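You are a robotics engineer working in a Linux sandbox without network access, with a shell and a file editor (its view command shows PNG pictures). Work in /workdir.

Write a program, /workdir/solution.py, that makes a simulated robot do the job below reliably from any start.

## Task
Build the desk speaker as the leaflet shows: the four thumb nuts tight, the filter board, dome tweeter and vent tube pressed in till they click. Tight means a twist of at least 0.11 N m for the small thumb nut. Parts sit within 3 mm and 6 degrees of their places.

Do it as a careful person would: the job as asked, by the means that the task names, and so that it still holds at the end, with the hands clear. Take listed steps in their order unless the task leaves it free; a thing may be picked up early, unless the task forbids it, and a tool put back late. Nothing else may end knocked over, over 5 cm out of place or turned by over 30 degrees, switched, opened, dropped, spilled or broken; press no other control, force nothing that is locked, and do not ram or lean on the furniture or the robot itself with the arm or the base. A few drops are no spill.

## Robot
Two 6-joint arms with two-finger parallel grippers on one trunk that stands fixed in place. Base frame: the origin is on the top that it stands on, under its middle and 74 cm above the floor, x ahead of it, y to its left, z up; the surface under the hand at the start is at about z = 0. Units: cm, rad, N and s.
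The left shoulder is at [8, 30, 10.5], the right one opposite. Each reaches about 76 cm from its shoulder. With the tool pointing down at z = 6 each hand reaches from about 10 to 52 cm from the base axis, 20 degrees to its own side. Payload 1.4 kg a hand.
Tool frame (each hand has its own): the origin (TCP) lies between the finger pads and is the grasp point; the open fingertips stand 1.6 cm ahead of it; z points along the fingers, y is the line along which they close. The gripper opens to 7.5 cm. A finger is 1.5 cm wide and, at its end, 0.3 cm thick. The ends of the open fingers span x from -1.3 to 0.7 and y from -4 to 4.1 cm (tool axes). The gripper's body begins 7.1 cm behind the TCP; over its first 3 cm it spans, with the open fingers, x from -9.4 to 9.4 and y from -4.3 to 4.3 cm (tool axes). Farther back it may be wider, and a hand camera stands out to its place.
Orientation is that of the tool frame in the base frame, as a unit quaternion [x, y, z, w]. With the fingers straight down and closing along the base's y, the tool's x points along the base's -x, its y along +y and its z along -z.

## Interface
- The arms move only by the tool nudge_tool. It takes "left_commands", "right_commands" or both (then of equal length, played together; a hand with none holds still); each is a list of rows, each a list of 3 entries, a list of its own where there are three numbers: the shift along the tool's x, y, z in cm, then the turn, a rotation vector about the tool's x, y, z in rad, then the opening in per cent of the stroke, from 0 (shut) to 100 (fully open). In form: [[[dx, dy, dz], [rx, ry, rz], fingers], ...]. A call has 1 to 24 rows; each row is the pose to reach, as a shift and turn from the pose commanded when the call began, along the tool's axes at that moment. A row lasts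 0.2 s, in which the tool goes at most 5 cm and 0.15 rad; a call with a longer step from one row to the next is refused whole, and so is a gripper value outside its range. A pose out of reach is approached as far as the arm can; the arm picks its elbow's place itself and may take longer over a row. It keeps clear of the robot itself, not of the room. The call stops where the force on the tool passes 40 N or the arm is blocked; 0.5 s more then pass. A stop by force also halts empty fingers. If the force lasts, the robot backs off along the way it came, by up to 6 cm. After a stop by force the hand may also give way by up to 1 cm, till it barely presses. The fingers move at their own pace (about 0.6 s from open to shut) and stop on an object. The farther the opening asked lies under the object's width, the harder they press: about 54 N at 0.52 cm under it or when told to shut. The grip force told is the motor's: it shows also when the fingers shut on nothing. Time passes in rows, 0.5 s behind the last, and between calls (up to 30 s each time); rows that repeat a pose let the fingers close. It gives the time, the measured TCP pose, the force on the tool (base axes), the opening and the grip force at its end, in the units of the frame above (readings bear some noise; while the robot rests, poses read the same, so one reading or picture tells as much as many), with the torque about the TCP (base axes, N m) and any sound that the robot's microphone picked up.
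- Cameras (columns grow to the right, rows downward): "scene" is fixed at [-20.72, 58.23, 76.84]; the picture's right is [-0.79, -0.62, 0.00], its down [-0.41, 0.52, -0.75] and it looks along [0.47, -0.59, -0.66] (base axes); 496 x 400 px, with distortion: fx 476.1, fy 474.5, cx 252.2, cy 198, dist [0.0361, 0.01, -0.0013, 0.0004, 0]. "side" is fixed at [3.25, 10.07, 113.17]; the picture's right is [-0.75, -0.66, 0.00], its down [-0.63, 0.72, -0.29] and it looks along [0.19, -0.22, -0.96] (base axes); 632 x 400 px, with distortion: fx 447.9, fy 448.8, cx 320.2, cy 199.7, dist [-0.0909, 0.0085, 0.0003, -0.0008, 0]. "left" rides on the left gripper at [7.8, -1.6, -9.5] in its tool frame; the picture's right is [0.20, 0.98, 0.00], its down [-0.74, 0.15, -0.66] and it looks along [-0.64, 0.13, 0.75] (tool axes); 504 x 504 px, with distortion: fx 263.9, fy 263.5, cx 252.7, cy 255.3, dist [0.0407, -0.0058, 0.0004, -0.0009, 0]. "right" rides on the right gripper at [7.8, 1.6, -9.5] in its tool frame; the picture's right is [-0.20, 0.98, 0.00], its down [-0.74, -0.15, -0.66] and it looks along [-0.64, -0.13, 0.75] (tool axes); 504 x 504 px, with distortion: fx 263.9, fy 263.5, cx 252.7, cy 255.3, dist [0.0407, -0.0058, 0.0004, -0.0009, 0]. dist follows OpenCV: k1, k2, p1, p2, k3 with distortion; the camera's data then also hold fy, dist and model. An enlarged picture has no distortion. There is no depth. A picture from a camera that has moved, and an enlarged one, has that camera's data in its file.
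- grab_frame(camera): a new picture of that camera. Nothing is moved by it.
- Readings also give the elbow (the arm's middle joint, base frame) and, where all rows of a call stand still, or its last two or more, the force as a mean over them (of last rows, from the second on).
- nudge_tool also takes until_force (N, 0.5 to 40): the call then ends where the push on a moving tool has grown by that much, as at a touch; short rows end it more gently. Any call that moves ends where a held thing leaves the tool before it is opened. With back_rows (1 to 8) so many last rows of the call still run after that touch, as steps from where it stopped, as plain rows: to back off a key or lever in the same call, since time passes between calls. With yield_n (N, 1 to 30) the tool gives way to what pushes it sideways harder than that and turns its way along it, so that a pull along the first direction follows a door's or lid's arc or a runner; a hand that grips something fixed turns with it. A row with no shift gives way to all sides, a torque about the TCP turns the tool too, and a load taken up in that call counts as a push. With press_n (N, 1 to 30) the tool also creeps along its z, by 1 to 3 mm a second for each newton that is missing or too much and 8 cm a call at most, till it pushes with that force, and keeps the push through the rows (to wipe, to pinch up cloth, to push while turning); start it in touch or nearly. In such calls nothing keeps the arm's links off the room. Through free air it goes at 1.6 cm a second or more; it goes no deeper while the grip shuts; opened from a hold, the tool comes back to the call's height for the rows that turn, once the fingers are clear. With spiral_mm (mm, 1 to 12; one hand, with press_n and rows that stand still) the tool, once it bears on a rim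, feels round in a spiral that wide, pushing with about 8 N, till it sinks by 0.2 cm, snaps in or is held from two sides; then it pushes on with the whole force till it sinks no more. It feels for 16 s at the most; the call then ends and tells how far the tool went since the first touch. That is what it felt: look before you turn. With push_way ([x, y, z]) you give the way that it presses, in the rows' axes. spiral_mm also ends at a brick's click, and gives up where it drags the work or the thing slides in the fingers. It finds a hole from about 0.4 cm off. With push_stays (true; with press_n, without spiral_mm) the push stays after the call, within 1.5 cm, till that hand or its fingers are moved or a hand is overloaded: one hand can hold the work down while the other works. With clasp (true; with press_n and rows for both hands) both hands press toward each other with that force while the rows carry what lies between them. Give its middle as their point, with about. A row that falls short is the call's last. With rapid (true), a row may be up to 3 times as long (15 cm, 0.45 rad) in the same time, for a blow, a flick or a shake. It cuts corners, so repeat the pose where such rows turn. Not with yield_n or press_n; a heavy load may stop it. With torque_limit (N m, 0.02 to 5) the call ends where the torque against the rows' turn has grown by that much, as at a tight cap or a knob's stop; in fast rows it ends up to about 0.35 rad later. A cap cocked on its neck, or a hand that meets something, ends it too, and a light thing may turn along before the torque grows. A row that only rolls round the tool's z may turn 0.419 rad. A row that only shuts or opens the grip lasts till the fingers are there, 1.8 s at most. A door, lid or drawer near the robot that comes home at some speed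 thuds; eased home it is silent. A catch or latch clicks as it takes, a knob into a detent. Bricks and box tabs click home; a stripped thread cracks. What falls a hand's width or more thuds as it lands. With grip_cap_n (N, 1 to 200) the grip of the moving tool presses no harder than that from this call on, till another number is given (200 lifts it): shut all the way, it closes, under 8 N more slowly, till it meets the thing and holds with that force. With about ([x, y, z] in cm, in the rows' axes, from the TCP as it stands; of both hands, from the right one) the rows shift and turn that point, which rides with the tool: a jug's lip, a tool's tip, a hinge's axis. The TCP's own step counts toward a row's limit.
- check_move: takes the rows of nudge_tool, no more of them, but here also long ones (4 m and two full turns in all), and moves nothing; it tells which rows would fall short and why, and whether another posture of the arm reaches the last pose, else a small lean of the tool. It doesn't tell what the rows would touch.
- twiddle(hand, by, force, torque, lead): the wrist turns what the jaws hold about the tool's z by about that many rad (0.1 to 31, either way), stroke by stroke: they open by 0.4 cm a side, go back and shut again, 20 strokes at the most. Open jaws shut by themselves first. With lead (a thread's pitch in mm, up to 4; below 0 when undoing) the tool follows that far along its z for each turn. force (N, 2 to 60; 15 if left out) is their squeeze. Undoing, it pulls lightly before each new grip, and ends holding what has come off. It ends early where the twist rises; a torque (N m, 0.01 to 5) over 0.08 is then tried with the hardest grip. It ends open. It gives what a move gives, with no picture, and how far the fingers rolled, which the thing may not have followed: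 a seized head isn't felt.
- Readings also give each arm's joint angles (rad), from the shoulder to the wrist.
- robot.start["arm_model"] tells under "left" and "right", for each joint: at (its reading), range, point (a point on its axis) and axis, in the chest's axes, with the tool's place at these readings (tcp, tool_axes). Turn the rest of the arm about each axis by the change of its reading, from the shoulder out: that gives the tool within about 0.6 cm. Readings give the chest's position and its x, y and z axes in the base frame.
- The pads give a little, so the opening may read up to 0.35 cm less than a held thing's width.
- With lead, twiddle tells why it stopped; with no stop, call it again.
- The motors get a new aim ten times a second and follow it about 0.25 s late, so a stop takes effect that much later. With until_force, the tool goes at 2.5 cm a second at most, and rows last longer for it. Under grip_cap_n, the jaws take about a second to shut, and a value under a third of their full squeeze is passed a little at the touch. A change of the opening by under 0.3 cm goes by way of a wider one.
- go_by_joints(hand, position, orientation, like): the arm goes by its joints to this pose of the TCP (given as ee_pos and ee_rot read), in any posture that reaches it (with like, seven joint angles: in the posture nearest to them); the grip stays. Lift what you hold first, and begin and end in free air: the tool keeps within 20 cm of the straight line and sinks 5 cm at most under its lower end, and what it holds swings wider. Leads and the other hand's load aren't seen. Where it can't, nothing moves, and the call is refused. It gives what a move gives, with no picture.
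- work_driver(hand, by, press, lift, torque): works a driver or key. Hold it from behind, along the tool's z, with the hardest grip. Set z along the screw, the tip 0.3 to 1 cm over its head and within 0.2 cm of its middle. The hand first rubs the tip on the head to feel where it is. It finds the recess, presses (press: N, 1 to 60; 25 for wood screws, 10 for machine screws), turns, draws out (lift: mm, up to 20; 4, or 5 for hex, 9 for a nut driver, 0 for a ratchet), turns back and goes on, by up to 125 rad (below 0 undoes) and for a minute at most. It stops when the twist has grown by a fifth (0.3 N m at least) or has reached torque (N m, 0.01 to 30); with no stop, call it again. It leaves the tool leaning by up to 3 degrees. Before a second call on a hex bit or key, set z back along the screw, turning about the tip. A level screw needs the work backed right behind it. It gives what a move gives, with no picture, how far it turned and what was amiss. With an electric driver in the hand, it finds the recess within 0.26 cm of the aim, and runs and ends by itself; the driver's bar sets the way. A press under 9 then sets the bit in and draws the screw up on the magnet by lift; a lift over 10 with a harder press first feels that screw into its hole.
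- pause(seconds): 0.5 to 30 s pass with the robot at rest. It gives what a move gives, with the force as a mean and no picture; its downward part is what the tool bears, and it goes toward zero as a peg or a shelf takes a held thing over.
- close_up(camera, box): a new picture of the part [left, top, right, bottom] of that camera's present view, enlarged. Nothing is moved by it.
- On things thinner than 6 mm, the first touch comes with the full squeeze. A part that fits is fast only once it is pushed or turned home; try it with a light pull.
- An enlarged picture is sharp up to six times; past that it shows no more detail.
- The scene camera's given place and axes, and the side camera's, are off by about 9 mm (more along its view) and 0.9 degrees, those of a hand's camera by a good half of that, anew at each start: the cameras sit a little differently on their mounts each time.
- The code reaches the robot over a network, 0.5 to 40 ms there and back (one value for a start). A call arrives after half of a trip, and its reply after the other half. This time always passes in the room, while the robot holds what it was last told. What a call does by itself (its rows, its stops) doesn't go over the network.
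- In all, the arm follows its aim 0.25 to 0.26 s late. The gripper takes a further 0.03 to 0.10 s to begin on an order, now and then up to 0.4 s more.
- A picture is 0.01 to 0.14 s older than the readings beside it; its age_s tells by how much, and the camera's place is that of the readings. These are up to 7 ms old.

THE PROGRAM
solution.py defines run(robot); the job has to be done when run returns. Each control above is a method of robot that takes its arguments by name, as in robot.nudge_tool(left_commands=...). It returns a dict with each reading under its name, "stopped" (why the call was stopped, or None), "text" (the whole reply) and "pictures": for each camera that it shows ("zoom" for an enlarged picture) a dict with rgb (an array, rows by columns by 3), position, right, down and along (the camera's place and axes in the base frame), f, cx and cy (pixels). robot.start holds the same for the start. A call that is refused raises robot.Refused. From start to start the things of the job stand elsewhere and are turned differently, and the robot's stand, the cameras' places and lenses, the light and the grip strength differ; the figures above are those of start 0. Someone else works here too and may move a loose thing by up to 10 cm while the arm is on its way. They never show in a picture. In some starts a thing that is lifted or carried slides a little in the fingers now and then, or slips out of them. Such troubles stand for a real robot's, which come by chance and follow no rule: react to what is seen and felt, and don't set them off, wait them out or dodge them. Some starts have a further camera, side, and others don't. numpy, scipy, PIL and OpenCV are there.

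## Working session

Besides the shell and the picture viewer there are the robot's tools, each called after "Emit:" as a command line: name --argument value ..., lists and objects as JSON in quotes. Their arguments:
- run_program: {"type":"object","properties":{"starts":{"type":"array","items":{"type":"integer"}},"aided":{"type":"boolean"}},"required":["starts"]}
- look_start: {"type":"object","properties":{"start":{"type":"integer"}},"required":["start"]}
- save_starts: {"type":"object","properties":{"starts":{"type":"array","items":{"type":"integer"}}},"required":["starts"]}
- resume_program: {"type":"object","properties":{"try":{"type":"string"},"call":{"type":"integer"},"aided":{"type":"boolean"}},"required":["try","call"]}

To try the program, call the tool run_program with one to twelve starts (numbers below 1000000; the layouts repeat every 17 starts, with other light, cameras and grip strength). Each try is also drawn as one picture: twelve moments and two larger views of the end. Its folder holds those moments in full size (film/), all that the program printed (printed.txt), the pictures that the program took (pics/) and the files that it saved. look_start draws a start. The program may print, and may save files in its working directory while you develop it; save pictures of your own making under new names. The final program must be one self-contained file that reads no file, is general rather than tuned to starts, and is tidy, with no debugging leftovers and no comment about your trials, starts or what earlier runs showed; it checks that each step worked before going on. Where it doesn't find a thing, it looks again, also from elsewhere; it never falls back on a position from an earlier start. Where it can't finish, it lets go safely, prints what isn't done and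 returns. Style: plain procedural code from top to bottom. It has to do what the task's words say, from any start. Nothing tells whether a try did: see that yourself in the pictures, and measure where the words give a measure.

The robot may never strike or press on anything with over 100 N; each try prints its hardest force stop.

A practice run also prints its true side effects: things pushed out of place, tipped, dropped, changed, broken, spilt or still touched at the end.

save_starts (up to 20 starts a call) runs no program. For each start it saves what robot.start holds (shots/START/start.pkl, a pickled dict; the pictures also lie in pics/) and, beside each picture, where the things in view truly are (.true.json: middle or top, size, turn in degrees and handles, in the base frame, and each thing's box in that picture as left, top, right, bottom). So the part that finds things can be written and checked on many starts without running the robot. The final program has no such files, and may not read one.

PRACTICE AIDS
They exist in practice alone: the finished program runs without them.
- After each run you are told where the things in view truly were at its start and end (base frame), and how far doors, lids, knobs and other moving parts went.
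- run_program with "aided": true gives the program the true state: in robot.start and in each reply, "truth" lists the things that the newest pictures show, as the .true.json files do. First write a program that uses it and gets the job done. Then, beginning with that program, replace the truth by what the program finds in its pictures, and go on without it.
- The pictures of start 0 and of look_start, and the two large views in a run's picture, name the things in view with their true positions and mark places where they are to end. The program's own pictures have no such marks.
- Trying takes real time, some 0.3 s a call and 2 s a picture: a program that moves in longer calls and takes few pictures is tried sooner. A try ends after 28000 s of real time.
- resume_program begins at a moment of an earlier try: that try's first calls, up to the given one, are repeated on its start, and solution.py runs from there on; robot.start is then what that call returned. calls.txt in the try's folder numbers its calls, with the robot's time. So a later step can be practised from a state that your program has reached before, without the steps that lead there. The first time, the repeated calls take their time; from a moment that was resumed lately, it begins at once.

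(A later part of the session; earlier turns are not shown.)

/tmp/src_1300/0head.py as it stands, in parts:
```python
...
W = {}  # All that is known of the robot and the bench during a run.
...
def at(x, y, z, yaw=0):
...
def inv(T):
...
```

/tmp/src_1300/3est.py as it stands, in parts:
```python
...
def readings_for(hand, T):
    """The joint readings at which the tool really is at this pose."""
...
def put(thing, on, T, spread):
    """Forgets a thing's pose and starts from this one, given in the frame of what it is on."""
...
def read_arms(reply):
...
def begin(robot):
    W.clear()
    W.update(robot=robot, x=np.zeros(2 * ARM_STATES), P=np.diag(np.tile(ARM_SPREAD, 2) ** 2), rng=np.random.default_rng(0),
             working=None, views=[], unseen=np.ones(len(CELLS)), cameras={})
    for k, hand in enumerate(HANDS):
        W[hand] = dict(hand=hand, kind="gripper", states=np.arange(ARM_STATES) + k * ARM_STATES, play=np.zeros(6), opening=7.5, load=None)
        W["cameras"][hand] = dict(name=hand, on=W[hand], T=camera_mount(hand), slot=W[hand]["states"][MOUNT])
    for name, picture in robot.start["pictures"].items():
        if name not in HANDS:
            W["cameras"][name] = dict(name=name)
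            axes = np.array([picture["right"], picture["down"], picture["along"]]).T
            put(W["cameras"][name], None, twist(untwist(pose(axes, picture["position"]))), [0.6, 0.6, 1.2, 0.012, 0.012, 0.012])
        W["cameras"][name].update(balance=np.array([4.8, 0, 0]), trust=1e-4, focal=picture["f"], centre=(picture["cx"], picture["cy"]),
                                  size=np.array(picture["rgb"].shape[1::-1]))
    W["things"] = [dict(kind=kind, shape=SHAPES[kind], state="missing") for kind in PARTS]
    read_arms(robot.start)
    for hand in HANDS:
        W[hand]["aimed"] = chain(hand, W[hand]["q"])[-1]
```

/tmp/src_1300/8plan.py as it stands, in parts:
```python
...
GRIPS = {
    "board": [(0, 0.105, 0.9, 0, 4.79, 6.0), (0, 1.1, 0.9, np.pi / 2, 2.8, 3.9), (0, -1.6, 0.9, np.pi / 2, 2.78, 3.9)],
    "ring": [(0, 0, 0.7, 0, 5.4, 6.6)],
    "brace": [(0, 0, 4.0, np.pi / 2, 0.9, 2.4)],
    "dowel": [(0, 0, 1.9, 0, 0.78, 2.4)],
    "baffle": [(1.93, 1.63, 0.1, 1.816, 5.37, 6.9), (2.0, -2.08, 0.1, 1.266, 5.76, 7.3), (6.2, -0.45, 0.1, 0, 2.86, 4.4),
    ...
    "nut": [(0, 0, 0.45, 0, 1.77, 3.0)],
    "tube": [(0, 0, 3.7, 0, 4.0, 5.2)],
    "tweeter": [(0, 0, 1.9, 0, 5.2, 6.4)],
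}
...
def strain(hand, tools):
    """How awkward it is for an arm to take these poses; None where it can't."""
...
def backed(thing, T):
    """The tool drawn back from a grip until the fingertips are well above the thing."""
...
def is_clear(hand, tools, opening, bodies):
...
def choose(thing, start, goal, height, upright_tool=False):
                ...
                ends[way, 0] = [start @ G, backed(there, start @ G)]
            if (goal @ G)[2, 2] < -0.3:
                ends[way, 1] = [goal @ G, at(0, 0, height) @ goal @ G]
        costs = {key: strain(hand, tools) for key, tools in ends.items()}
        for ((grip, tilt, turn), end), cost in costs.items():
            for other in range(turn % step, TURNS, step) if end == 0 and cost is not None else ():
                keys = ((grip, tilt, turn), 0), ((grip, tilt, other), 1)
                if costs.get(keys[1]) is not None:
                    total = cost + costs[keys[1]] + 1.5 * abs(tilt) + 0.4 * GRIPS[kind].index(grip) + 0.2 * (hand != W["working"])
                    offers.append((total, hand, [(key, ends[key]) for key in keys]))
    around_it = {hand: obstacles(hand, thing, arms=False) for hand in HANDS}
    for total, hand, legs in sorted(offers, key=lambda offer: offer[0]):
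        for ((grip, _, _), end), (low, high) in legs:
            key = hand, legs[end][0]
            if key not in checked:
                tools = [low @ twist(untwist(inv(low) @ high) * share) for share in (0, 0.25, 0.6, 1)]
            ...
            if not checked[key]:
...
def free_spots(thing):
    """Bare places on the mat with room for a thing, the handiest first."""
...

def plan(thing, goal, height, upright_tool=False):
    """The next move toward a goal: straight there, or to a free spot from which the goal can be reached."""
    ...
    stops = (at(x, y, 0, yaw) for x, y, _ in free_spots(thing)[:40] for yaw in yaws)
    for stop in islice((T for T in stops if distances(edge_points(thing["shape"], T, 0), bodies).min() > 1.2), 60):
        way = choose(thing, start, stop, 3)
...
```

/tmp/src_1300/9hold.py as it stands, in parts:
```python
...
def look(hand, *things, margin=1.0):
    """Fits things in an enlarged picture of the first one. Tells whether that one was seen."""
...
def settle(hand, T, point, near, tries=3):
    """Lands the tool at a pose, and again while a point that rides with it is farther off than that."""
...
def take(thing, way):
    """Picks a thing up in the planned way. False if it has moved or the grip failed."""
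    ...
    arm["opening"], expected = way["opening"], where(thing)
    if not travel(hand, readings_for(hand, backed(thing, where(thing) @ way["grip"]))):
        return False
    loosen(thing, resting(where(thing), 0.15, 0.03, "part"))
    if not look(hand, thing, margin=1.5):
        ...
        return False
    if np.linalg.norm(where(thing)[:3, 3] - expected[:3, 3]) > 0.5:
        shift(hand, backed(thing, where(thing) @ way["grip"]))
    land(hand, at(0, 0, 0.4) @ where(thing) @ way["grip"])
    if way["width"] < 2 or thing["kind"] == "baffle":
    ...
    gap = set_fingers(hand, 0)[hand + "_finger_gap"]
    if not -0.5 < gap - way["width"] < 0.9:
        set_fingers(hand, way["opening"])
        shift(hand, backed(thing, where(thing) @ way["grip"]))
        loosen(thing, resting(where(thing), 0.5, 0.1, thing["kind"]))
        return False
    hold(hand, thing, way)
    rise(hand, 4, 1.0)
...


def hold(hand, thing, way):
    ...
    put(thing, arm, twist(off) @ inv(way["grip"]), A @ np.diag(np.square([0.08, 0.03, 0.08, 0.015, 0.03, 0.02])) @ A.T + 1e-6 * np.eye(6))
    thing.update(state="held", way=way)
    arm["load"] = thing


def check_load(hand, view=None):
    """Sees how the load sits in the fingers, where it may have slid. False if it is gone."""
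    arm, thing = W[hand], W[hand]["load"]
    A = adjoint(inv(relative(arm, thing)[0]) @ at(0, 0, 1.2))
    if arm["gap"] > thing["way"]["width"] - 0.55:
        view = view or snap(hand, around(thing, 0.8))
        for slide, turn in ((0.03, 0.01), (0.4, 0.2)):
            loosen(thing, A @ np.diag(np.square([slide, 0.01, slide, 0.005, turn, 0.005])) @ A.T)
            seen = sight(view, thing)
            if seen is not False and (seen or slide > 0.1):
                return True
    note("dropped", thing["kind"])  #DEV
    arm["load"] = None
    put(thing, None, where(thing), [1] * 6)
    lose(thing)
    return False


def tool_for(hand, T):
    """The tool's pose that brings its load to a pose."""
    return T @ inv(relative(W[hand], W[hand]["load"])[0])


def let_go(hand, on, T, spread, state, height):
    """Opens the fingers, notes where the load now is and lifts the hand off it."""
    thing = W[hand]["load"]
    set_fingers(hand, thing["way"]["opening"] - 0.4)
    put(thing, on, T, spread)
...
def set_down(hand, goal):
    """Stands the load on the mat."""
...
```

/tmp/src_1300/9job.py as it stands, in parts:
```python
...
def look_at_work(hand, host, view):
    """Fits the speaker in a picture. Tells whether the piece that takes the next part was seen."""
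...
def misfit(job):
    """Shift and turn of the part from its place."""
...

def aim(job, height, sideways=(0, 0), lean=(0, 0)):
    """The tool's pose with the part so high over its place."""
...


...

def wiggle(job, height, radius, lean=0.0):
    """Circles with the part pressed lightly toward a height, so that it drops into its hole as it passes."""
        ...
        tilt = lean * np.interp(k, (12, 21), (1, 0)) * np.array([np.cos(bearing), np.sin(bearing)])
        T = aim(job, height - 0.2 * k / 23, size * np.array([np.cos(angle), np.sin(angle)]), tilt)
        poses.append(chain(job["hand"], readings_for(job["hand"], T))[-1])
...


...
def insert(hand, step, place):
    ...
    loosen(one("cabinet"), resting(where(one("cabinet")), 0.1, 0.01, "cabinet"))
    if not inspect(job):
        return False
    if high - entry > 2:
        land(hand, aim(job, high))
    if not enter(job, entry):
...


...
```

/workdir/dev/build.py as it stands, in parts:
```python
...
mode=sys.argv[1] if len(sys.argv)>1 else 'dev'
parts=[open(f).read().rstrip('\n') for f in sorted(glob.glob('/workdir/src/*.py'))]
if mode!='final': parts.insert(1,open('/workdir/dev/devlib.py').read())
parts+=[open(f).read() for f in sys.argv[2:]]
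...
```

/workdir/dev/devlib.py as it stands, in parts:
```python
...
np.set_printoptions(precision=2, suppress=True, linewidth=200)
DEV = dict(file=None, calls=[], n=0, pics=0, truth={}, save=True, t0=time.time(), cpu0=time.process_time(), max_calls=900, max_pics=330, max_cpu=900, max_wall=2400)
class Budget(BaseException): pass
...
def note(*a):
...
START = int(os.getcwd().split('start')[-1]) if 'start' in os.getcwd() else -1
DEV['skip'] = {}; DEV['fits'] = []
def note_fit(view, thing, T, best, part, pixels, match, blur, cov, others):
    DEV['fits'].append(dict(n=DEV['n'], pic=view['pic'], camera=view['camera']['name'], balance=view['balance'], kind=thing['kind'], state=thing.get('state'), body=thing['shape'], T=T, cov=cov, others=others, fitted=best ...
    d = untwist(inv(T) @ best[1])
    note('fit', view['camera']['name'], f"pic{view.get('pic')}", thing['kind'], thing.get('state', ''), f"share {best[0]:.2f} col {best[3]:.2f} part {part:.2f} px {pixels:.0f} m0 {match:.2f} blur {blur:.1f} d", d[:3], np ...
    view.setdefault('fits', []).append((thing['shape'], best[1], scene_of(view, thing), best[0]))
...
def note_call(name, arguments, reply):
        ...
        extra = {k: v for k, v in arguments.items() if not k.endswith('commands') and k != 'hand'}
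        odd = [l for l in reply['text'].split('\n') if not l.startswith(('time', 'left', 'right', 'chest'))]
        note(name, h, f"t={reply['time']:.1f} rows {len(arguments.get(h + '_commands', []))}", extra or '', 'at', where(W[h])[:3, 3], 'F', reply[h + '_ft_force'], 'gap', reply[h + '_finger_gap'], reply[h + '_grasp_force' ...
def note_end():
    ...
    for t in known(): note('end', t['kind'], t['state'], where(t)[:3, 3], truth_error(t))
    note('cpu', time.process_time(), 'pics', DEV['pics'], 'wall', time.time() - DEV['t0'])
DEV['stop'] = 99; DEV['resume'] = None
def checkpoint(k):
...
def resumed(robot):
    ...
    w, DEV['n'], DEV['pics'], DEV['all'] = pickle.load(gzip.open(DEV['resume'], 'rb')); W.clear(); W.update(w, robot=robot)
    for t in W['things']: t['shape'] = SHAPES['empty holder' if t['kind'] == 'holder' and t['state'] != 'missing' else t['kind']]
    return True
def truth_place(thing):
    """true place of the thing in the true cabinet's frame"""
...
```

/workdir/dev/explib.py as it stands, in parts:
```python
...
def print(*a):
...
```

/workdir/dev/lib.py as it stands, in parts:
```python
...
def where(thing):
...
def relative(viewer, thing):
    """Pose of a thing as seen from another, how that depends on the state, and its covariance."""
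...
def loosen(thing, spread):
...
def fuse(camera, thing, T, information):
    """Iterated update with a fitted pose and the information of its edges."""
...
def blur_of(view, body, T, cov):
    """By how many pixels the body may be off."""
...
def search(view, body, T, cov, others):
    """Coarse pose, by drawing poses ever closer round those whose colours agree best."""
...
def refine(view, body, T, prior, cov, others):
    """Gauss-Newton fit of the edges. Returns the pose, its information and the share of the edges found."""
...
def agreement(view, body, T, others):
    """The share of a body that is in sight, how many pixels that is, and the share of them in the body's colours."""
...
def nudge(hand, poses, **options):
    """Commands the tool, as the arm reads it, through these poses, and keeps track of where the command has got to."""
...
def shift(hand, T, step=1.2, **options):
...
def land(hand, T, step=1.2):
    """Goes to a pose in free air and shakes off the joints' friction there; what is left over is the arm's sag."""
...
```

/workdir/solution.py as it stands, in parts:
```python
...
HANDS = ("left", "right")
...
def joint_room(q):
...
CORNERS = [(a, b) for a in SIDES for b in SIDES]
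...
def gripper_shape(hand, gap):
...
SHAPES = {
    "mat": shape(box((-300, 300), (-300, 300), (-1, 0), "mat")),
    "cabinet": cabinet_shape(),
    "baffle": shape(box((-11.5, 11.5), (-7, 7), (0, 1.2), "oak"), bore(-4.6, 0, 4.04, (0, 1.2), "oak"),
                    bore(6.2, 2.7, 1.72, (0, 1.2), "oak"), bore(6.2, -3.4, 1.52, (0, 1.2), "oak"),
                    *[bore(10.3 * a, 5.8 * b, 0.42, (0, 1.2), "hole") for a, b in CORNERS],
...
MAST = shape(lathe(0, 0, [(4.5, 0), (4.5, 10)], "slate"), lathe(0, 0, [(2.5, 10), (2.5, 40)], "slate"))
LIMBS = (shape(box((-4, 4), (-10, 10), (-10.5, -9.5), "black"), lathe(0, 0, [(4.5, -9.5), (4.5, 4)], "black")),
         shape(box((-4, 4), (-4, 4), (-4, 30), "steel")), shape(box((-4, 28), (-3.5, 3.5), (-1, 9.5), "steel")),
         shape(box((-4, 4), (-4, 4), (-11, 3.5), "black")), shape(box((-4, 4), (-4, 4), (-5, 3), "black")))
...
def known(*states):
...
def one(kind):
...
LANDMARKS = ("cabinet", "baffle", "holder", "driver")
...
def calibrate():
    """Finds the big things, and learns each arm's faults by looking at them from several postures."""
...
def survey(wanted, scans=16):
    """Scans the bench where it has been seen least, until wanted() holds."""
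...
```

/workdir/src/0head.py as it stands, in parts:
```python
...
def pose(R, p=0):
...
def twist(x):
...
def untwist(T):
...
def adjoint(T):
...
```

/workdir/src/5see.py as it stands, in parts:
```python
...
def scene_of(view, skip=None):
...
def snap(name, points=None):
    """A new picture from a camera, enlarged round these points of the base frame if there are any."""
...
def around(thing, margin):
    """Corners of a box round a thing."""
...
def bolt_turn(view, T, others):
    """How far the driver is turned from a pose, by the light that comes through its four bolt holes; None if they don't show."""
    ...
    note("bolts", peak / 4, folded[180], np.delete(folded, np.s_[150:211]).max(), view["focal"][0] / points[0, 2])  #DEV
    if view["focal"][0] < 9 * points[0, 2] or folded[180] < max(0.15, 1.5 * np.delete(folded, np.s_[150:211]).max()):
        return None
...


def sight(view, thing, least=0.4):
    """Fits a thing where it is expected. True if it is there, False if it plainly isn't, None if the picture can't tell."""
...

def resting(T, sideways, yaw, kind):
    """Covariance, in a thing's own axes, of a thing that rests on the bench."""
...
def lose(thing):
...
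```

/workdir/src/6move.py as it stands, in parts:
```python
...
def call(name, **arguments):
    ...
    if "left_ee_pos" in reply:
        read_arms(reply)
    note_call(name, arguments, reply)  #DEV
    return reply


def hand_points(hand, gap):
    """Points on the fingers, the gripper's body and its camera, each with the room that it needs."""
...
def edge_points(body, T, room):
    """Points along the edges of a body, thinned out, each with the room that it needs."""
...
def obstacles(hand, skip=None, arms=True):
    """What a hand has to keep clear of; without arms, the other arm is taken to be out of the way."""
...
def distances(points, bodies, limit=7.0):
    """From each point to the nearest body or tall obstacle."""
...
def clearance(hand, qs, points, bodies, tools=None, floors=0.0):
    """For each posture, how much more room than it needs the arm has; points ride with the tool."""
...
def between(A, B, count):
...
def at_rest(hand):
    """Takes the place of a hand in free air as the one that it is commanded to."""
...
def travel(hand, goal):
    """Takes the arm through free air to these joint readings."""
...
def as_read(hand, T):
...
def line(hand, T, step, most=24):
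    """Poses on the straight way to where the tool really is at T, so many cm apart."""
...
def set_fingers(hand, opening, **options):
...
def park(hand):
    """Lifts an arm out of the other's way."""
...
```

```bash
cd /workdir; python3 - <<'E'
def sub(f,a,b,n=1):
    s=open('src/'+f).read(); assert a in s,(f,a); open('src/'+f,'w').write(s.replace(a,b,n))
sub('5see.py','view["focal"][0] < 9 * points[0, 2] or ','view["focal"][0] < 7 * points[0, 2] or ')
s=open('src/5see.py').read()
a=s.index('def sight('); b=s.index('def resting(')
s=s[:a]+'''def best_fit(view, thing, others, T, cov, enough, gate):
    """Share of the edges found, pose, information and share of right colours of the best fit near a pose."""
    body, best = thing["shape"], (0, T, None, 0)
    blur = blur_of(view, body, T, cov)
    for attempt in range(3 if blur > 4 else 2):
        start = search(view, body, T, 2 * cov, others) if blur > 4 or attempt else T
        fitted, information, share = refine(view, body, start, T, cov, others)
        change, colours = untwist(inv(T) @ fitted), agreement(view, body, fitted, others)[2]
        if change @ np.linalg.solve(cov, change) < gate and colours > 0.5 and share > best[0]:
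            best = share, fitted, information, colours
        if best[0] > enough + 0.15 * (blur > 8):
            break
    note_fit(view, thing, T, best, blur, cov, others)  #DEV
    return best


def accept(view, thing, fit, others):
    _, T, information, _ = fit
    turn = bolt_turn(view, T, others) if thing["kind"] == "driver" else None
    if turn is not None:
        note("bolt turn", np.degrees(turn))  #DEV
        loosen(thing, [0, 0, 0, 0, 0, abs(turn) if abs(turn) > 0.025 else 0])
        T, information = T @ at(0, 0, 0, turn), information + np.diag([0, 0, 0, 0, 0, 0.006 ** -2])
    fuse(view["camera"], thing, T, information)


def sight(view, thing, least=0.4):
    """Fits a thing where it is expected. True if it is there, False if it plainly isn't, None if the picture can't tell."""
    others, (T, _, cov) = scene_of(view, thing), relative(view["camera"], thing)
    part, pixels, match = agreement(view, thing["shape"], T, others)
    if pixels < 40 or part < 0.25 and pixels < 5000:
        return None
    fit = best_fit(view, thing, others, T, cov, least + 0.1, 45)
    if fit[0] > least:
        accept(view, thing, fit, others)
        return True
    return False if match < 0.35 and part > 0.6 and pixels > 80 else None


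'''+s[b:]
open('src/5see.py','w').write(s)
s=open('src/9hold.py').read()
a=s.index('def check_load('); b=s.index('def tool_for(')
s=s[:a]+'''def check_load(hand, view=None):
    """Sees how the load sits in the fingers, where it may have slid. False if it is gone."""
    arm, thing = W[hand], W[hand]["load"]
    if arm["gap"] < thing["way"]["width"] - 0.55:
        note("dropped", thing["kind"])  #DEV
        arm["load"] = None
        put(thing, None, where(thing), [1] * 6)
        lose(thing)
        return False
    view, A = view or snap(hand, around(thing, 0.8)), adjoint(inv(relative(arm, thing)[0]) @ at(0, 0, 1.2))
    creep, slide = (A @ np.diag(np.square([x, 0.01, x, 0.004, turn, 0.004])) @ A.T for x, turn in ((0.025, 0.008), (0.3, 0.12)))
    loosen(thing, creep)
    others, (T, _, cov) = scene_of(view, thing), relative(view["camera"], thing)
    fit = best_fit(view, thing, others, T, cov, 0.4, 30)
    if fit[0] < 0.85 * thing.get("share", 1):
        other = best_fit(view, thing, others, T, cov + slide, 0.5, 16)
        if other[0] > max(0.38, fit[0] + 0.12):
            note("SLID", thing["kind"], untwist(inv(T) @ other[1]))  #DEV
            loosen(thing, slide)
            fit = other
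    if fit[0] > 0.27:
        accept(view, thing, fit, others)
    thing.setdefault("share", max(0.5, fit[0]))
    return True


'''+s[b:]
s=s.replace('''    thing.update(state="held", way=way)
''','''    thing.update(state="held", way=way)
    thing.pop("share", None)
''')
s=s.replace('if not -0.5 < gap - way["width"] < 0.9:','if not -0.45 < gap - way["width"] < 0.2:')
s=s.replace('''    if np.linalg.norm(where(thing)[:3, 3] - expected[:3, 3]) > 0.5:
        shift(hand, backed(thing, where(thing) @ way["grip"]))
''','''    change = untwist(inv(expected) @ where(thing))
    if np.linalg.norm(change[:3]) > 2 or np.linalg.norm(change[3:]) > 0.15:
        return False
    if np.linalg.norm(change[:3]) > 0.5:
        shift(hand, backed(thing, where(thing) @ way["grip"]))
''')
open('src/9hold.py','w').write(s)
sub('8plan.py','(0, 0.105, 0.9, 0, 4.79, 6.0), (0, 1.1, 0.9, np.pi / 2, 2.8, 3.9), (0, -1.6, 0.9, np.pi / 2, 2.78, 3.9)','(0, 0.105, 1.2, 0, 4.79, 6.0), (0, 1.1, 1.2, np.pi / 2, 2.8, 3.9), (0, -1.6, 1.2, np.pi / 2, 2.78, 3.9)')
sub('8plan.py','(0, 0, 1.9, 0, 0.78, 2.4)','(0, 0, 2.0, 0, 0.78, 2.4)')
s=open('dev/devlib.py').read()
s=s.replace('def note_fit(view, thing, T, best, part, pixels, match, blur, cov, others):','def note_fit(view, thing, T, best, blur, cov, others):').replace(' part {part:.2f} px {pixels:.0f} m0 {match:.2f}','')
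s=s.replace("if not l.startswith(('time', 'left', 'right', 'chest'))]","if not l.startswith(('time', 'left', 'right', 'chest', 'stopped')) or 'reach' in l]").replace("reply['stopped'] or '', *odd)","(reply['stopped'] or '')[:62], *odd)")
s=s.replace("'F', reply[h + '_ft_force'],","'lag', (W[h]['aimed'] @ twist(np.r_[tuple(arguments[h + '_commands'][-1][:2])]))[:3, 3] - reply[h + '_ee_pos'] if name == 'nudge_tool' else '', 'F', reply[h + '_ft_force'],")
open('dev/devlib.py','w').write(s)
s=open('src/9job.py').read()
a=s.index('def aim('); b=s.index('def wiggle(')
s=s[:a]+'''def aim(job, height, sideways=(0, 0), turn=(0, 0, 0), pivot=(0, 0)):
    """The tool's pose with the part turned about a point of its foot, and that point so high over its place."""
    mouth = where(job["host"]) @ job["place"] @ at(*np.add(pivot, sideways), height)
    return tool_for(job["hand"], mouth @ twist((0, 0, 0, *turn)) @ inv(at(*pivot, 0)))


def inspect(job, margin):
    """Looks at the part in the fingers and at where it is to go. False if the part is gone."""
    view = snap(job["hand"], around(job["thing"], margin))
    look_at_work(job["hand"], job["host"], view)
    return check_load(job["hand"], view)


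'''+s[b:]
s=s.replace('''    if not inspect(job):
        return False
''','''    look_at_work(hand, job["host"], snap(hand))
''').replace("angle)]), tilt)","angle)]), (*tilt, 0))")
s=s.replace('''    if high - entry > 2:
''','''    if not check_load(hand):
        return False
    if high - entry > 2:
''')
open('src/9job.py','w').write(s)
E
cat > /tmp/x.py <<'E'
def enter(job, entry):
    hand = job["hand"]; kind = job["thing"]["kind"]
    for trial, off in enumerate([(0,0)]*4 + [(.1,0),(0,.1),(-.1,0),(0,-.1)] + [(.2,0),(0,-.2)] + [(0,0)]*5):
        land(hand, aim(job, entry + 0.5))
        if trial % 2 == 0 and not inspect(job, 1.5): return False
        settle(hand, aim(job, entry + 0.25, off), relative(W[hand], job["thing"])[0][:3, 3], 0.06)
        before = misfit(job)
        if trial in (8, 9):
            nudge(hand, [W[hand]["aimed"]] * 2, press_n=8, spiral_mm=4, push_way=(where(W[hand])[:3, :3].T @ (0, 0, -1)).tolist())
        else:
            shift(hand, aim(job, entry - 0.75, off), 0.25)
        note("ENTER", kind, off, "before", before[:3] - (0, 0, entry), np.degrees(before[3:]), "after", misfit(job)[:3] - (0, 0, entry), np.degrees(misfit(job)[3:]))
        if trial >= 10 and misfit(job)[2] < entry - 0.35: return True
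        shift(hand, aim(job, entry + 0.6), 0.4)
    return False
E
dev/go.sh 10 /workdir/runs/010_start6/ck8.pkl /tmp/x.py
```

```text
(no output)
```

Emit:
resume_program --try "010_start6" --call 133 --aided true

```text
start 6: the program ran to its end; ended at 620 s after 161 calls; force stops 0; side effects: none; picture: runs/011_start6/film.png
truly, at the start (base frame, cm): desk speaker cabinet middle [21.6, 0.5, 3.6], turned 66.0 degrees; damping ring middle [58.5, -35.9, 1.1], turned 119.0 degrees; window brace middle [35.0, -15.5, 3.6], turned -90.0 degrees; walnut dowel middle [50.9, -6.4, 1.5], turned -76.0 degrees; walnut dowel middle [48.1, -19.7, 1.5], turned -73.0 degrees; walnut dowel middle [14.8, -15.9, 1.5], turned -156.0 degrees; walnut dowel middle [49.7, -26.9, 1.5], turned 113.0 degrees; front baffle middle [50.6, 42.6, 2.5], turned 158.0 degrees; bass driver middle [42.8, 21.4, 3.5], turned -9.0 degrees; filter board middle [49.1, 0.2, 1.3], turned -94.0 degrees; small thumb nut middle [46.6, -39.5, 0.7], turned 53.0 degrees; small thumb nut middle [30.1, -29.5, 0.7], turned -115.0 degrees; small thumb nut middle [35.9, -7.1, 0.7], turned -12.0 degrees; small thumb nut middle [53.2, -24.7, 0.7], turned 177.0 degrees; dome tweeter middle [31.6, 22.7, 1.4], turned -77.0 degrees; bass vent tube middle [53.7, -17.2, 2.3], turned 95.0 degrees
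truly, at the end (base frame, cm): desk speaker cabinet middle [21.6, 0.5, 3.6], turned 66.0 degrees; damping ring middle [58.5, -35.9, 1.1], turned 119.0 degrees; window brace middle [35.0, -15.5, 3.6], turned -90.0 degrees; walnut dowel middle [31.2, 7.5, 6.9], turned -35.0 degrees; walnut dowel middle [12.2, -6.6, 6.9], turned -13.0 degrees; walnut dowel middle [22.8, -11.3, 6.9], turned -170.0 degrees; front baffle middle [21.7, 0.4, 8.5], turned 66.0 degrees; bass driver middle [19.8, -3.8, 7.9], turned -24.0 degrees; filter board middle [49.1, 0.2, 1.3], turned -94.0 degrees; small thumb nut middle [46.6, -39.5, 0.7], turned 53.0 degrees; small thumb nut middle [30.1, -29.5, 0.7], turned -115.0 degrees; small thumb nut middle [8.3, -25.0, 0.9], turned 20.0 degrees; small thumb nut middle [53.2, -24.7, 0.7], turned 177.0 degrees; dome tweeter middle [31.6, 22.7, 1.4], turned -77.0 degrees; bass vent tube middle [53.7, -17.2, 2.3], turned 95.0 degrees
```

```bash
cd /workdir/runs/011_start6; grep "ENTER\|PUSH\|PLACED\|bolt turn\|TWID\|twiddle\|PLAN\|press_n\|SLID\|dropp" log.txt | cut -c1-420
```

```text
[133] PLAN driver ('left', ((0, 0, 3.9, 0, 2.24, 3.4), np.float64(0.2792526803190927), 22), True, np.float64(0.8835735130354595))
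[135] bolt turn -7.140914125723626
[141] bolt turn -0.09864472110933775
[144] bolt turn 0.1220516505831526
[147] bolt turn 0.1291462992502801
[151] ENTER driver (0, 0) before [ 0.03 -0.    0.27] [-0.02  0.02  0.08] after [ 0.02 -0.09 -0.51] [-0.13 -0.    0.09]
[157] ENTER driver (0, 0) before [ 0.02 -0.02  0.22] [ 0.01 -0.06  0.01] after [ 0.07 -0.05 -0.45] [-0.07 -0.15  0.02]
[160] bolt turn 0.030145084258222706
[164] ENTER driver (0, 0) before [ 0.04 -0.08  0.29] [-0.11 -0.18 -0.14] after [ 0.04 -0.05 -0.47] [-0.05 -0.13 -0.11]
[169] ENTER driver (0, 0) before [-0.01 -0.03  0.29] [-0.05  0.06  0.07] after [ 0.03 -0.07 -0.67] [-0.06 -0.09 -0.03]
[172] bolt turn 0.09173998458692267
[176] ENTER driver (0.1, 0) before [0.05 0.08 0.31] [0.03 0.14 0.15] after [ 0.11 -0.01 -0.46] [-0.03  0.09  0.11]
[180] ENTER driver (0, 0.1) before [-0.03  0.09  0.19] [ 0.02 -0.04 -0.07] after [ 0.04  0.1  -0.39] [-0.04 -0.05  0.03]
[183] bolt turn -0.09455047180091469
[187] ENTER driver (-0.1, 0) before [-0.06 -0.07  0.21] [-0.05 -0.12 -0.19] after [-0.07  0.03 -0.59] [ 0.01 -0.04 -0.1 ]
[191] ENTER driver (0, -0.1) before [-0.02 -0.11  0.18] [ 0.1  -0.01 -0.06] after [-0.03 -0.01 -0.47] [ 0.15  0.01 -0.03]
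[194] bolt turn -0.0703564386037101
[198] nudge_tool left t=353.7 rows 2 {'press_n': 8, 'spiral_mm': 4, 'push_way': [0.2806758648018502, 0.0060489676459814495, 0.959783553155685]} at [20.77 -3.99 10.1 ] lag [-0.   -0.    1.95] F [-1.5, 1.7, 3.2] gap 2.22 56.4  the left tool went since the first touch: [0.05, -0.04, -0.08]
[198] ENTER driver (0.2, 0) before [0.15 0.01 0.25] [ 0.07  0.02 -0.25] after [ 0.53 -0.28 -1.52] [-3.2  -4.02 -0.58]
[204] nudge_tool left t=383.7 rows 2 {'press_n': 8, 'spiral_mm': 4, 'push_way': [0.2692553843720607, 0.005870277487239492, 0.9630509217216281]} at [20.59 -3.96 10.06] lag [-0.16  0.14  1.99] F [0.0, 0.3, 6.9] gap 2.22 55.5  the left tool went since the first touch: [0.09, -0.02, -0.11]
[204] ENTER driver (0, -0.2) before [-0.29  0.06  0.26] [0.42 0.61 0.01] after [ 0.29 -0.26 -1.57] [-2.5  -3.28 -0.11]
[211] ENTER driver (0, 0) before [-0.44  0.29  0.15] [ 0.51  0.89 -0.18] after [-0.01  0.01 -0.59] [ 0.02  0.01 -0.08]
[212] PUSH driver 8 [-0.04  0.   -0.05] [ 0.01 -0.05 -0.15]
[215] bolt turn -0.20660554065370465
[215] PLACED driver True [-0.03 -0.   -0.03] TRUE in cabinet [-4.52  0.07  7.9 ] foot [4.4, 11.4] yaw -91 tilt 0 cabinet [21.6, 0.5, 3.6] 66.0
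[215] PLAN nut ('right', ((0, 0, 0.45, 0, 1.77, 3.0), np.float64(0.0), 2), True, np.float64(0.6336433807232826))
[231] ENTER nut (0, 0) before [-0.03 -0.02  0.22] [-0.09  0.17  0.15] after [ 0.02  0.01 -0.58] [-0.03  0.09  0.15]
[235] ENTER nut (0, 0) before [-0.06 -0.    0.25] [0.12 0.14 0.03] after [ 0.04  0.01 -0.54] [ 0.16  0.01 -0.01]
[240] ENTER nut (0, 0) before [-0.03 -0.01  0.22] [-0.15  0.12  0.  ] after [ 0.02 -0.01 -0.57] [-0.08 -0.02 -0.01]
[246] ENTER nut (0, 0) before [ 0.06 -0.    0.26] [ 0.08 -0.19  0.09] after [ 0.01  0.01 -0.53] [ 0.08 -0.19  0.13]
[253] ENTER nut (0.1, 0) before [ 0.1  -0.02  0.25] [-0.05  0.15  0.01] after [ 0.16  0.06 -0.03] [ 0.35 -0.45  0.1 ]
[257] ENTER nut (0, 0.1) before [-0.04  0.08  0.27] [-0.06  0.09 -0.13] after [-0.04  0.04 -0.55] [-0.14 -0.04 -0.07]
[262] ENTER nut (-0.1, 0) before [-0.1  -0.03  0.24] [ 0.03 -0.01  0.15] after [-0.01 -0.03 -0.52] [ 0.15 -0.19  0.07]
[266] ENTER nut (0, -0.1) before [ 0.02 -0.07  0.19] [-0.2   0.19  0.07] after [ 0.02 -0.05 -0.49] [ 0.25 -0.15  0.12]
[272] nudge_tool right t=514.6 rows 2 {'press_n': 8, 'spiral_mm': 4, 'push_way': [0.031273570036886175, 0.00024835291153947977, 0.9995108314260427]} at [22.58 -8.35 11.76] lag [-0.05 -0.13  0.29] F [0.2, -0.9, 7.5] gap 1.65 56.4  the right tool went since the first touch: [0.05, -0.01, 0.0]
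[272] ENTER nut (0.2, 0) before [0.24 0.03 0.23] [-0.08 -0.02 -0.08] after [ 0.34  0.17 -0.04] [ 0.85 -0.35 -0.18]
[278] nudge_tool right t=542.2 rows 2 {'press_n': 8, 'spiral_mm': 4, 'push_way': [0.011640483990926442, 0.001492470387238331, 0.9999311334609999]} at [22.18 -9.04 11.74] lag [-0.01 -0.09  0.1 ] F [-0.6, -1.1, 9.1] gap 1.65 55.8  the right tool went since the first touch: [0.05, -0.01, -0.01]
[278] ENTER nut (0, -0.2) before [-0.34 -0.46  0.02] [-0.7   0.92  0.03] after [-0.31 -0.35 -0.06] [ 0.43  0.77 -0.33]
[285] ENTER nut (0, 0) before [0.66 0.49 0.04] [ 1.19 -1.15  0.02] after [ 0.47  0.46 -0.48] [ 1.15 -1.07  0.07]
[286] twiddle right t=614.2 rows 0 {'by': 31, 'force': 20, 'torque': 0.16, 'lead': 1.5} at [22.71 -8.85 12.01] lag  F [0.7, 0.1, 0.3] gap 0.02 0.0 the grip shut on nothing heard: thud fingers rolled: 1.745 strokes: 2
[287] TWIDDLE [ 0.28 -0.3   1.21  0.03  0.01 -0.71] TRUE in cabinet [-28.71   1.78   0.9 ] foot [-0.4, 2.2] yaw -46 tilt 90 cabinet [21.6, 0.5, 3.6] 66.0
[288] twiddle right t=616.3 rows 0 {'by': 31, 'force': 20, 'torque': 0.16, 'lead': 1.5} at [22.71 -8.85 12.  ] lag  F [0.2, 0.2, -0.3] gap 0.02 0.1 the jaws are shut, and hold nothing fingers rolled: 0.0 strokes: 0
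[289] TWIDDLE [ 0.28 -0.3   1.2   0.03  0.01 -0.71] TRUE in cabinet [-28.71   1.78   0.9 ] foot [-0.4, 2.2] yaw -46 tilt 90 cabinet [21.6, 0.5, 3.6] 66.0
[290] twiddle right t=618.3 rows 0 {'by': 31, 'force': 20, 'torque': 0.16, 'lead': 1.5} at [22.71 -8.85 12.  ] lag  F [-0.2, 1.1, -0.4] gap 0.02 0.1 the jaws are shut, and hold nothing fingers rolled: 0.0 strokes: 0
[291] TWIDDLE [ 0.28 -0.3   1.2   0.03  0.01 -0.71] TRUE in cabinet [-28.71   1.78   0.9 ] foot [-0.4, 2.2] yaw -46 tilt 90 cabinet [21.6, 0.5, 3.6] 66.0
[294] PLACED nut True [-0.  0.  0.] TRUE in cabinet [-28.71   1.78   0.9 ] foot [-0.4, 2.2] yaw -46 tilt 90 cabinet [21.6, 0.5, 3.6] 66.0
```

```bash
cd /workdir
cat > src/9job.py <<'E'
# ---------------------------------------------------------------- the job

# The leaflet's steps: the part, what it goes on, its place there, the heights above that place from which it is
# lowered and at which the fit begins, and the force that seats it.
STEPS = [("board", "cabinet", (6.2, 0, 1.2), 7.0, 0.38, 14), ("ring", "cabinet", (-4.6, 0, 1.2), 7.0, 2.0, 8),
         ("brace", "cabinet", (1.8, 0, 1.2), 7.0, 6.0, 8),
         *[("dowel", "cabinet", (10.3 * a, 5.8 * b, 5.4), 3.0, 1.8, 6) for a, b in CORNERS],
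         ("baffle", "cabinet", (0, 0, 7.2), 2.5, 1.2, 10), ("driver", "baffle", (-4.6, 0, -2.42), 5.5, 1.4, 8),
         *[("nut", "baffle", (-4.6 + 3.32 * a, 3.32 * b, 1.6), 2.2, 1.0, 3) for a, b in CORNERS],
         ("tube", "baffle", (6.2, -3.4, -2.4), 4.6, 3.6, 14), ("tweeter", "baffle", (6.2, 2.7, -0.6), 2.8, 1.8, 14)]
CLICKING = ("board", "tube", "tweeter")
# Parts without a chamfer can be tipped in, a corner first: that corner, the lean toward it and how far it starts inside.
TIPPING = {"board": ((2, 2.8), (0.07, 0.05), 0.3), "brace": ((0.45, 5.75), (0.17, 0.035), 0.3),
           "tube": ((1.06, 1.06), (0.1, 0.1), 0.22), "tweeter": ((1.2, 1.2), (0.1, 0.1), 0.22)}


def look_at_work(host, view):
    """Fits the speaker in a picture. Tells whether the piece that takes the next part was seen."""
    rest = [thing for thing in known("fitted") + [one("cabinet")] if thing is not host and thing["kind"] in LANDMARKS]
    return [sight(view, thing) for thing in [host] + rest][0]


def find_work(hand, host):
    """Makes sure of where the speaker stands; it may have been moved."""
    cabinet, view = one("cabinet"), snap(hand)
    for sideways, yaw in ((0.1, 0.01), (1, 0.08), (5, 0.3)):
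        loosen(cabinet, resting(where(cabinet), sideways, yaw, "cabinet"))
        if look_at_work(host, view):
            return True
    return False


def misfit(job):
    """Shift and turn of the part from its place."""
    return untwist(inv(job["place"]) @ relative(job["host"], job["thing"])[0])


def aim(job, height, sideways=(0, 0), turn=(0, 0, 0), pivot=(0, 0)):
    """The tool's pose with the part turned about a point of its foot, and that point so high over its place."""
    mouth = where(job["host"]) @ job["place"] @ at(*np.add(pivot, sideways), height)
    return tool_for(job["hand"], mouth @ twist((0, 0, 0, *turn)) @ inv(at(*pivot, 0)))


def inspect(job):
    """Looks at the part in the fingers and at where it is to go. False if the part is gone."""
    view = snap(job["hand"], around(job["thing"], 1.5))
    look_at_work(job["host"], view)
    return check_load(job["hand"], view)


def drop_in(job, off):
    """Lowers the part straight onto its hole."""
    hand, entry = job["hand"], job["entry"]
    settle(hand, aim(job, entry + 0.3, off), relative(W[hand], job["thing"])[0][:3, 3], 0.07)
    shift(hand, aim(job, entry - 0.8, off), 0.25)


def tip_in(job):
    """Dips a corner of the part into its hole, slides it against the far side and rights the part there."""
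    hand, entry, (corner, lean, inset) = job["hand"], job["entry"], TIPPING[job["thing"]["kind"]]
    points, bodies, ways = hand_points(hand, W[hand]["gap"]), obstacles(hand), []
    for side in np.array(CORNERS):
        turn, pivot = np.array([-side[1] * lean[1], side[0] * lean[0], 0]), side * corner
        script = [(0.4, -inset, 1), (-0.8, -inset, 1), (-0.8, 0.7, 1), (-0.95, 0.5, -0.1), (-1.1, 0, 0)]
        tools = [aim(job, entry + height, side * push, turn * share, pivot) for height, push, share in script]
        qs = [readings_for(hand, T) for T in tools]
        room = min(10 * min(joint_room(q) for q in qs), clearance(hand, qs[:1], points, bodies, tools[:1])[0], 0.5)
        ways.append((room + W["rng"].uniform(0, 0.15), tools))
    tools = max(ways, key=lambda way: way[0])[1]
    land(hand, tools[0])
    poses = [as_read(hand, T) for T in tools]
    nudge(hand, [T for a, b, count in zip(poses, poses[1:], (5, 7, 9, 3)) for T in between(a, b, count)])


def enter(job, attempt):
    """Starts the part in its hole. False if it stays on the rim or is gone."""
    hand, entry = job["hand"], job["entry"]
    land(hand, aim(job, entry + 0.6))
    if not inspect(job):
        return False
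    if job["thing"]["kind"] in TIPPING and attempt % 3:
        tip_in(job)
    else:
        drop_in(job, W["rng"].normal(0, 0.025 * min(attempt, 5), 2))
    off = misfit(job)
    note("ENTER", job["thing"]["kind"], attempt, off[:3] - (0, 0, entry), np.degrees(off[3:]))  #DEV
    depth = 0.5 if job["thing"]["kind"] == "brace" else min(0.3, 0.55 * entry)
    return off[2] < entry - depth and np.linalg.norm(off[:2]) < 0.3


def push(job, force):
    """Pushes the part down until it bears with that force, and eases off."""
    hand = job["hand"]
    if not shift(hand, aim(job, -0.3 - force / 7), 0.5, until_force=force)["stopped"]:
        shift(hand, aim(job, misfit(job)[2]))
    note("PUSH", job["thing"]["kind"], force, misfit(job)[:3], np.degrees(misfit(job)[3:]))  #DEV


def is_home(job):
    if job["thing"]["kind"] in CLICKING:
        return W["clicks"] > job["clicks"]
    return misfit(job)[2] < 0.18


def push_home(job):
    """Pushes the part until it is seated; where the fingertips may be in the way, it takes a higher grip."""
    hand, thing = job["hand"], job["thing"]
    for share in (1, 1.6, 2.1):
        if share > 2 and misfit(job)[2] < 0.6:
            before = relative(job["host"], thing)[0]
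            set_fingers(hand, thing["way"]["width"] + 0.5)
            shift(hand, at(0, 0, 0.3) @ where(W[hand]), 0.2)
            set_fingers(hand, 0)
            put(thing, W[hand], inv(where(W[hand])) @ where(job["host"]) @ before, [0.05, 0.05, 0.1, 0.01, 0.01, 0.01])
        push(job, share * job["force"])
        if is_home(job):
            return True
        if not inspect(job):
            return False
        if is_home(job):
            return True
    return False


def screw(job):
    """Runs the nut down its stud and tightens it."""
    hand = job["hand"]
    push(job, job["force"])
    for _ in range(3):
        reply = call("twiddle", hand=hand, by=31, force=20, torque=0.16, lead=1.0)
        at_rest(hand)
        W[hand]["opening"] = W[hand]["gap"]
        snap(hand, around(job["thing"], 1.5))
        note("TWIDDLE", misfit(job), truth_place(job["thing"]), repr(reply["text"][reply["text"].index("chest axes"):]))  #DEV
        if "twist" in reply["text"]:
            break
    return True


def insert(hand, step, place):
    """Brings the load over its place and seats it. False if it isn't there in the end."""
    kind, host, _, high, entry, force = step
    job = dict(hand=hand, thing=W[hand]["load"], host=one(host), place=place, entry=entry, force=force, clicks=W["clicks"])
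    for _ in range(3):
        above = aim(job, high)
        if not travel(hand, readings_for(hand, above)) or not find_work(hand, job["host"]) or not check_load(hand):
            return False
        if np.linalg.norm(aim(job, high)[:3, 3] - above[:3, 3]) < 1:
            break
    if high - entry > 2:
        land(hand, aim(job, high))
    for attempt in range(9):
        if enter(job, attempt) and (screw(job) if kind == "nut" else push_home(job)):
            let_go(hand, job["host"], place, [0.03, 0.03, 0.2, 0.005, 0.005, 0.01], "fitted", high)
            seen = look(hand, job["thing"])
            note("PLACED", kind, seen, misfit(job)[:3], truth_place(job["thing"]))  #DEV
            return True
        if not W[hand]["load"]:
            return False
        shift(hand, aim(job, entry + 0.6, misfit(job)[:2]), 0.6)
    shift(hand, aim(job, high))
    return False


def do_step(step):
    """Fetches a part and fits it, beginning anew where that fails."""
    kind, host = step[0], one(step[1])
    for attempt in range(8):
        if not survey(lambda: any(thing["kind"] == kind for thing in known("loose"))):
            return False
        goal = where(host) @ at(*step[2])
        thing = min((thing for thing in known("loose") if thing["kind"] == kind),
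                    key=lambda thing: np.linalg.norm(where(thing)[:3, 3] - goal[:3, 3]) + 30 * len(thing["failed"]))
        way = plan(thing, goal, step[3], kind == "nut")
        note("PLAN", kind, way and (way["hand"], GRIPS[kind].index(way["way"][0]), round(np.degrees(way["way"][1])), way["way"][2], way["final"], round(float(way["cost"]), 2)))  #DEV
        if way is None:
            if thing["failed"][-1:] == [None]:
                return False
            thing["failed"].append(None)
            continue
        hand, place = way["hand"], inv(where(host)) @ way["goal"]
        if take(thing, way) and (insert(hand, step, place) if way["final"] else set_down(hand, way["goal"])):
            if way["final"]:
                return True
        elif W[hand]["load"] and not put_away(hand):
            return False
    return False


def run(robot):
    if not resumed(robot):  #DEV
      begin(robot)  #DEV
      calibrate()  #DEV
      survey(lambda: not known("missing"), 8)  #DEV
    try:  #DEV
      for k, step in enumerate(STEPS):  #DEV
        if k < W.get("step", 0) or k in DEV["skip"].get(START, ()): continue  #DEV
        checkpoint(k)  #DEV
        if k >= DEV["stop"]: break  #DEV
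        if not do_step(step):  #DEV
            note("FAILED", k, step[0])  #DEV
            if step[0] in ("baffle", "driver") or W["left"]["load"] or W["right"]["load"]: break  #DEV
      if W["working"]: park(W["working"])  #DEV
    finally:  #DEV
      note_end()  #DEV
E
python3 - <<'E'
def sub(f,a,b,n=1):
    s=open('/workdir/src/'+f).read(); assert a in s,(f,a); open('/workdir/src/'+f,'w').write(s.replace(a,b,n))
sub('3est.py','state="missing") for','state="missing", failed=[]) for')
sub('3est.py','working=None, views=[]','working=None, clicks=0, views=[]')
sub('6move.py','''        read_arms(reply)
''','''        read_arms(reply)
    W["clicks"] += any(line.startswith("heard") and "snap" in line for line in reply["text"].split("\\n"))
''')
sub('8plan.py','''+ 0.2 * (hand != W["working"])
''','''+ 0.2 * (hand != W["working"])
                    total += sum(0.5 + 0.8 * (failed[1][::2] == (grip, turn)) for failed in thing["failed"] if failed and failed[0] == hand)
''')
sub('8plan.py','"tube": [(0, 0, 3.7,','"tube": [(0, 0, 3.85,')
sub('8plan.py','"tweeter": [(0, 0, 1.9,','"tweeter": [(0, 0, 2.05,')
sub('9hold.py','''    if not travel(hand, readings_for(hand, backed(thing, where(thing) @ way["grip"]))):
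        return False''','''    if not travel(hand, readings_for(hand, backed(thing, where(thing) @ way["grip"]))):
        thing["failed"].append((hand, way["way"]))
        return False''')
sub('9hold.py','''        loosen(thing, resting(where(thing), 0.5, 0.1, thing["kind"]))
''','''        loosen(thing, resting(where(thing), 0.5, 0.1, thing["kind"]))
        thing["failed"].append((hand, way["way"]))
''')
open('/workdir/src/9hold.py','a').write('''

def put_away(hand):
    """Stands a load that couldn't be fitted on a free spot, so that it can be taken another way."""
    thing, bodies = W[hand]["load"], obstacles(hand)
    thing["failed"].append((hand, thing["way"]["way"]))
    stops = (at(x, y, 0, yaw) for x, y, _ in free_spots(thing)[:150] for yaw in np.arange(0, 2 * np.pi, np.pi / 4))
    for stop in stops:
        tools = [tool_for(hand, at(0, 0, z) @ stop) for z in (0, 3)]
        if strain(hand, tools) and is_clear(hand, tools, thing["way"]["opening"], bodies) and has_room(thing, stop, bodies):
            return set_down(hand, stop) or not W[hand]["load"]
    return False
''')
sub('8plan.py','''def plan(''','''def has_room(thing, T, bodies):
    return distances(edge_points(thing["shape"], T, 0), bodies).min() > 1.2


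def plan(''')
sub('8plan.py','if distances(edge_points(thing["shape"], T, 0), bodies).min() > 1.2), 60)','if has_room(thing, T, bodies)), 60)')
s=open('/workdir/dev/devlib.py').read()
s=s.replace("max_calls=900, max_pics=330, max_cpu=900, max_wall=2400","max_calls=1100, max_pics=330, max_cpu=700, max_wall=2400")
s=s.replace("note('cpu', time.process_time(),","note('rss', __import__('resource').getrusage(0).ru_maxrss // 1024, 'cpu', time.process_time(),")
s=s.replace("    DEV['fits'].append(dict(","    if DEV['file'].name == 'log.txt': keep_fit(dict(")
s+='''
def keep_fit(f):
    names = {id(b): k for k, b in SHAPES.items()}; names.update({id(b): k for k, b in enumerate(LIMBS)}); names[id(MAST)] = 'MAST'
    for h in HANDS: names[id(W[h]['shape'])] = (h, W[h]['drawn'])
    f['body'] = names.get(id(f['body']), f['kind']); f['others'] = [(names.get(id(b)), T) for b, T in f['others']]; DEV['fits'].append(f)
def body_of(k): return gripper_shape(*k) if isinstance(k, tuple) else MAST if k == 'MAST' else LIMBS[k] if isinstance(k, int) else SHAPES[k]
'''
s=s.replace("    if DEV['file'].name == 'log.txt': keep_fit","    keep_fit")
s=s.replace("    for t in W['things']: t['shape']","    W.setdefault('clicks', 0)\n    for t in W['things']: t.setdefault('failed', [])\n    for t in W['things']: t['shape']")
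open('/workdir/dev/devlib.py','w').write(s)
E
cat > dev/sum.sh <<'E'
#!/bin/bash
# sum.sh NNN : one line per start
for d in $(ls -d /workdir/runs/$1_start* | sort -V); do python3 - $d <<'P'
import sys,re
L=open(sys.argv[1]+'/log.txt').read().split('\n'); out=[]; t=0
for l in L:
    w=l.split()
    if len(w)<2: continue
    m=re.search(r' t=([\d.]+)',l); t=m.group(1) if m else t
    k=w[1]
    if k=='CHECKPOINT': out.append('|'+w[3]+':')
    elif k=='PLAN': out.append('NOPLAN' if w[3]=='None' else w[3][2]+w[5].strip(',')+('>' if 'False' in l else ''))
    elif k=='ENTER': out.append('e')
    elif k=='PUSH': out.append('p')
    elif k=='TWIDDLE': out.append('w')
    elif k=='PLACED': out.append({'True':'+','None':'?','False':'X'}[w[3]])
    elif k in('lost','dropped','SLID','FAILED','MOVED','WRONG','PUTAWAY'): out.append(f' {k}({w[2]}) ')
    elif 'no route' in l and out[-1:]!=['~']: out.append('~')
    elif k=='rss': out.append(f' || t={t} calls {w[0]} rss {w[2]} cpu {float(w[4]):.0f} wall {float(w[8]):.0f}')
    if 'thud' in l: out.append(' THUD ')
    if 'crack' in l: out.append(' CRACK ')
print(sys.argv[1].split('start')[-1],''.join(out))
P
done
E
chmod +x dev/sum.sh; dev/go.sh; python3 -m pyflakes solution.py 2>&1 | head
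```

```text
python3.13: No module named pyflakes
```

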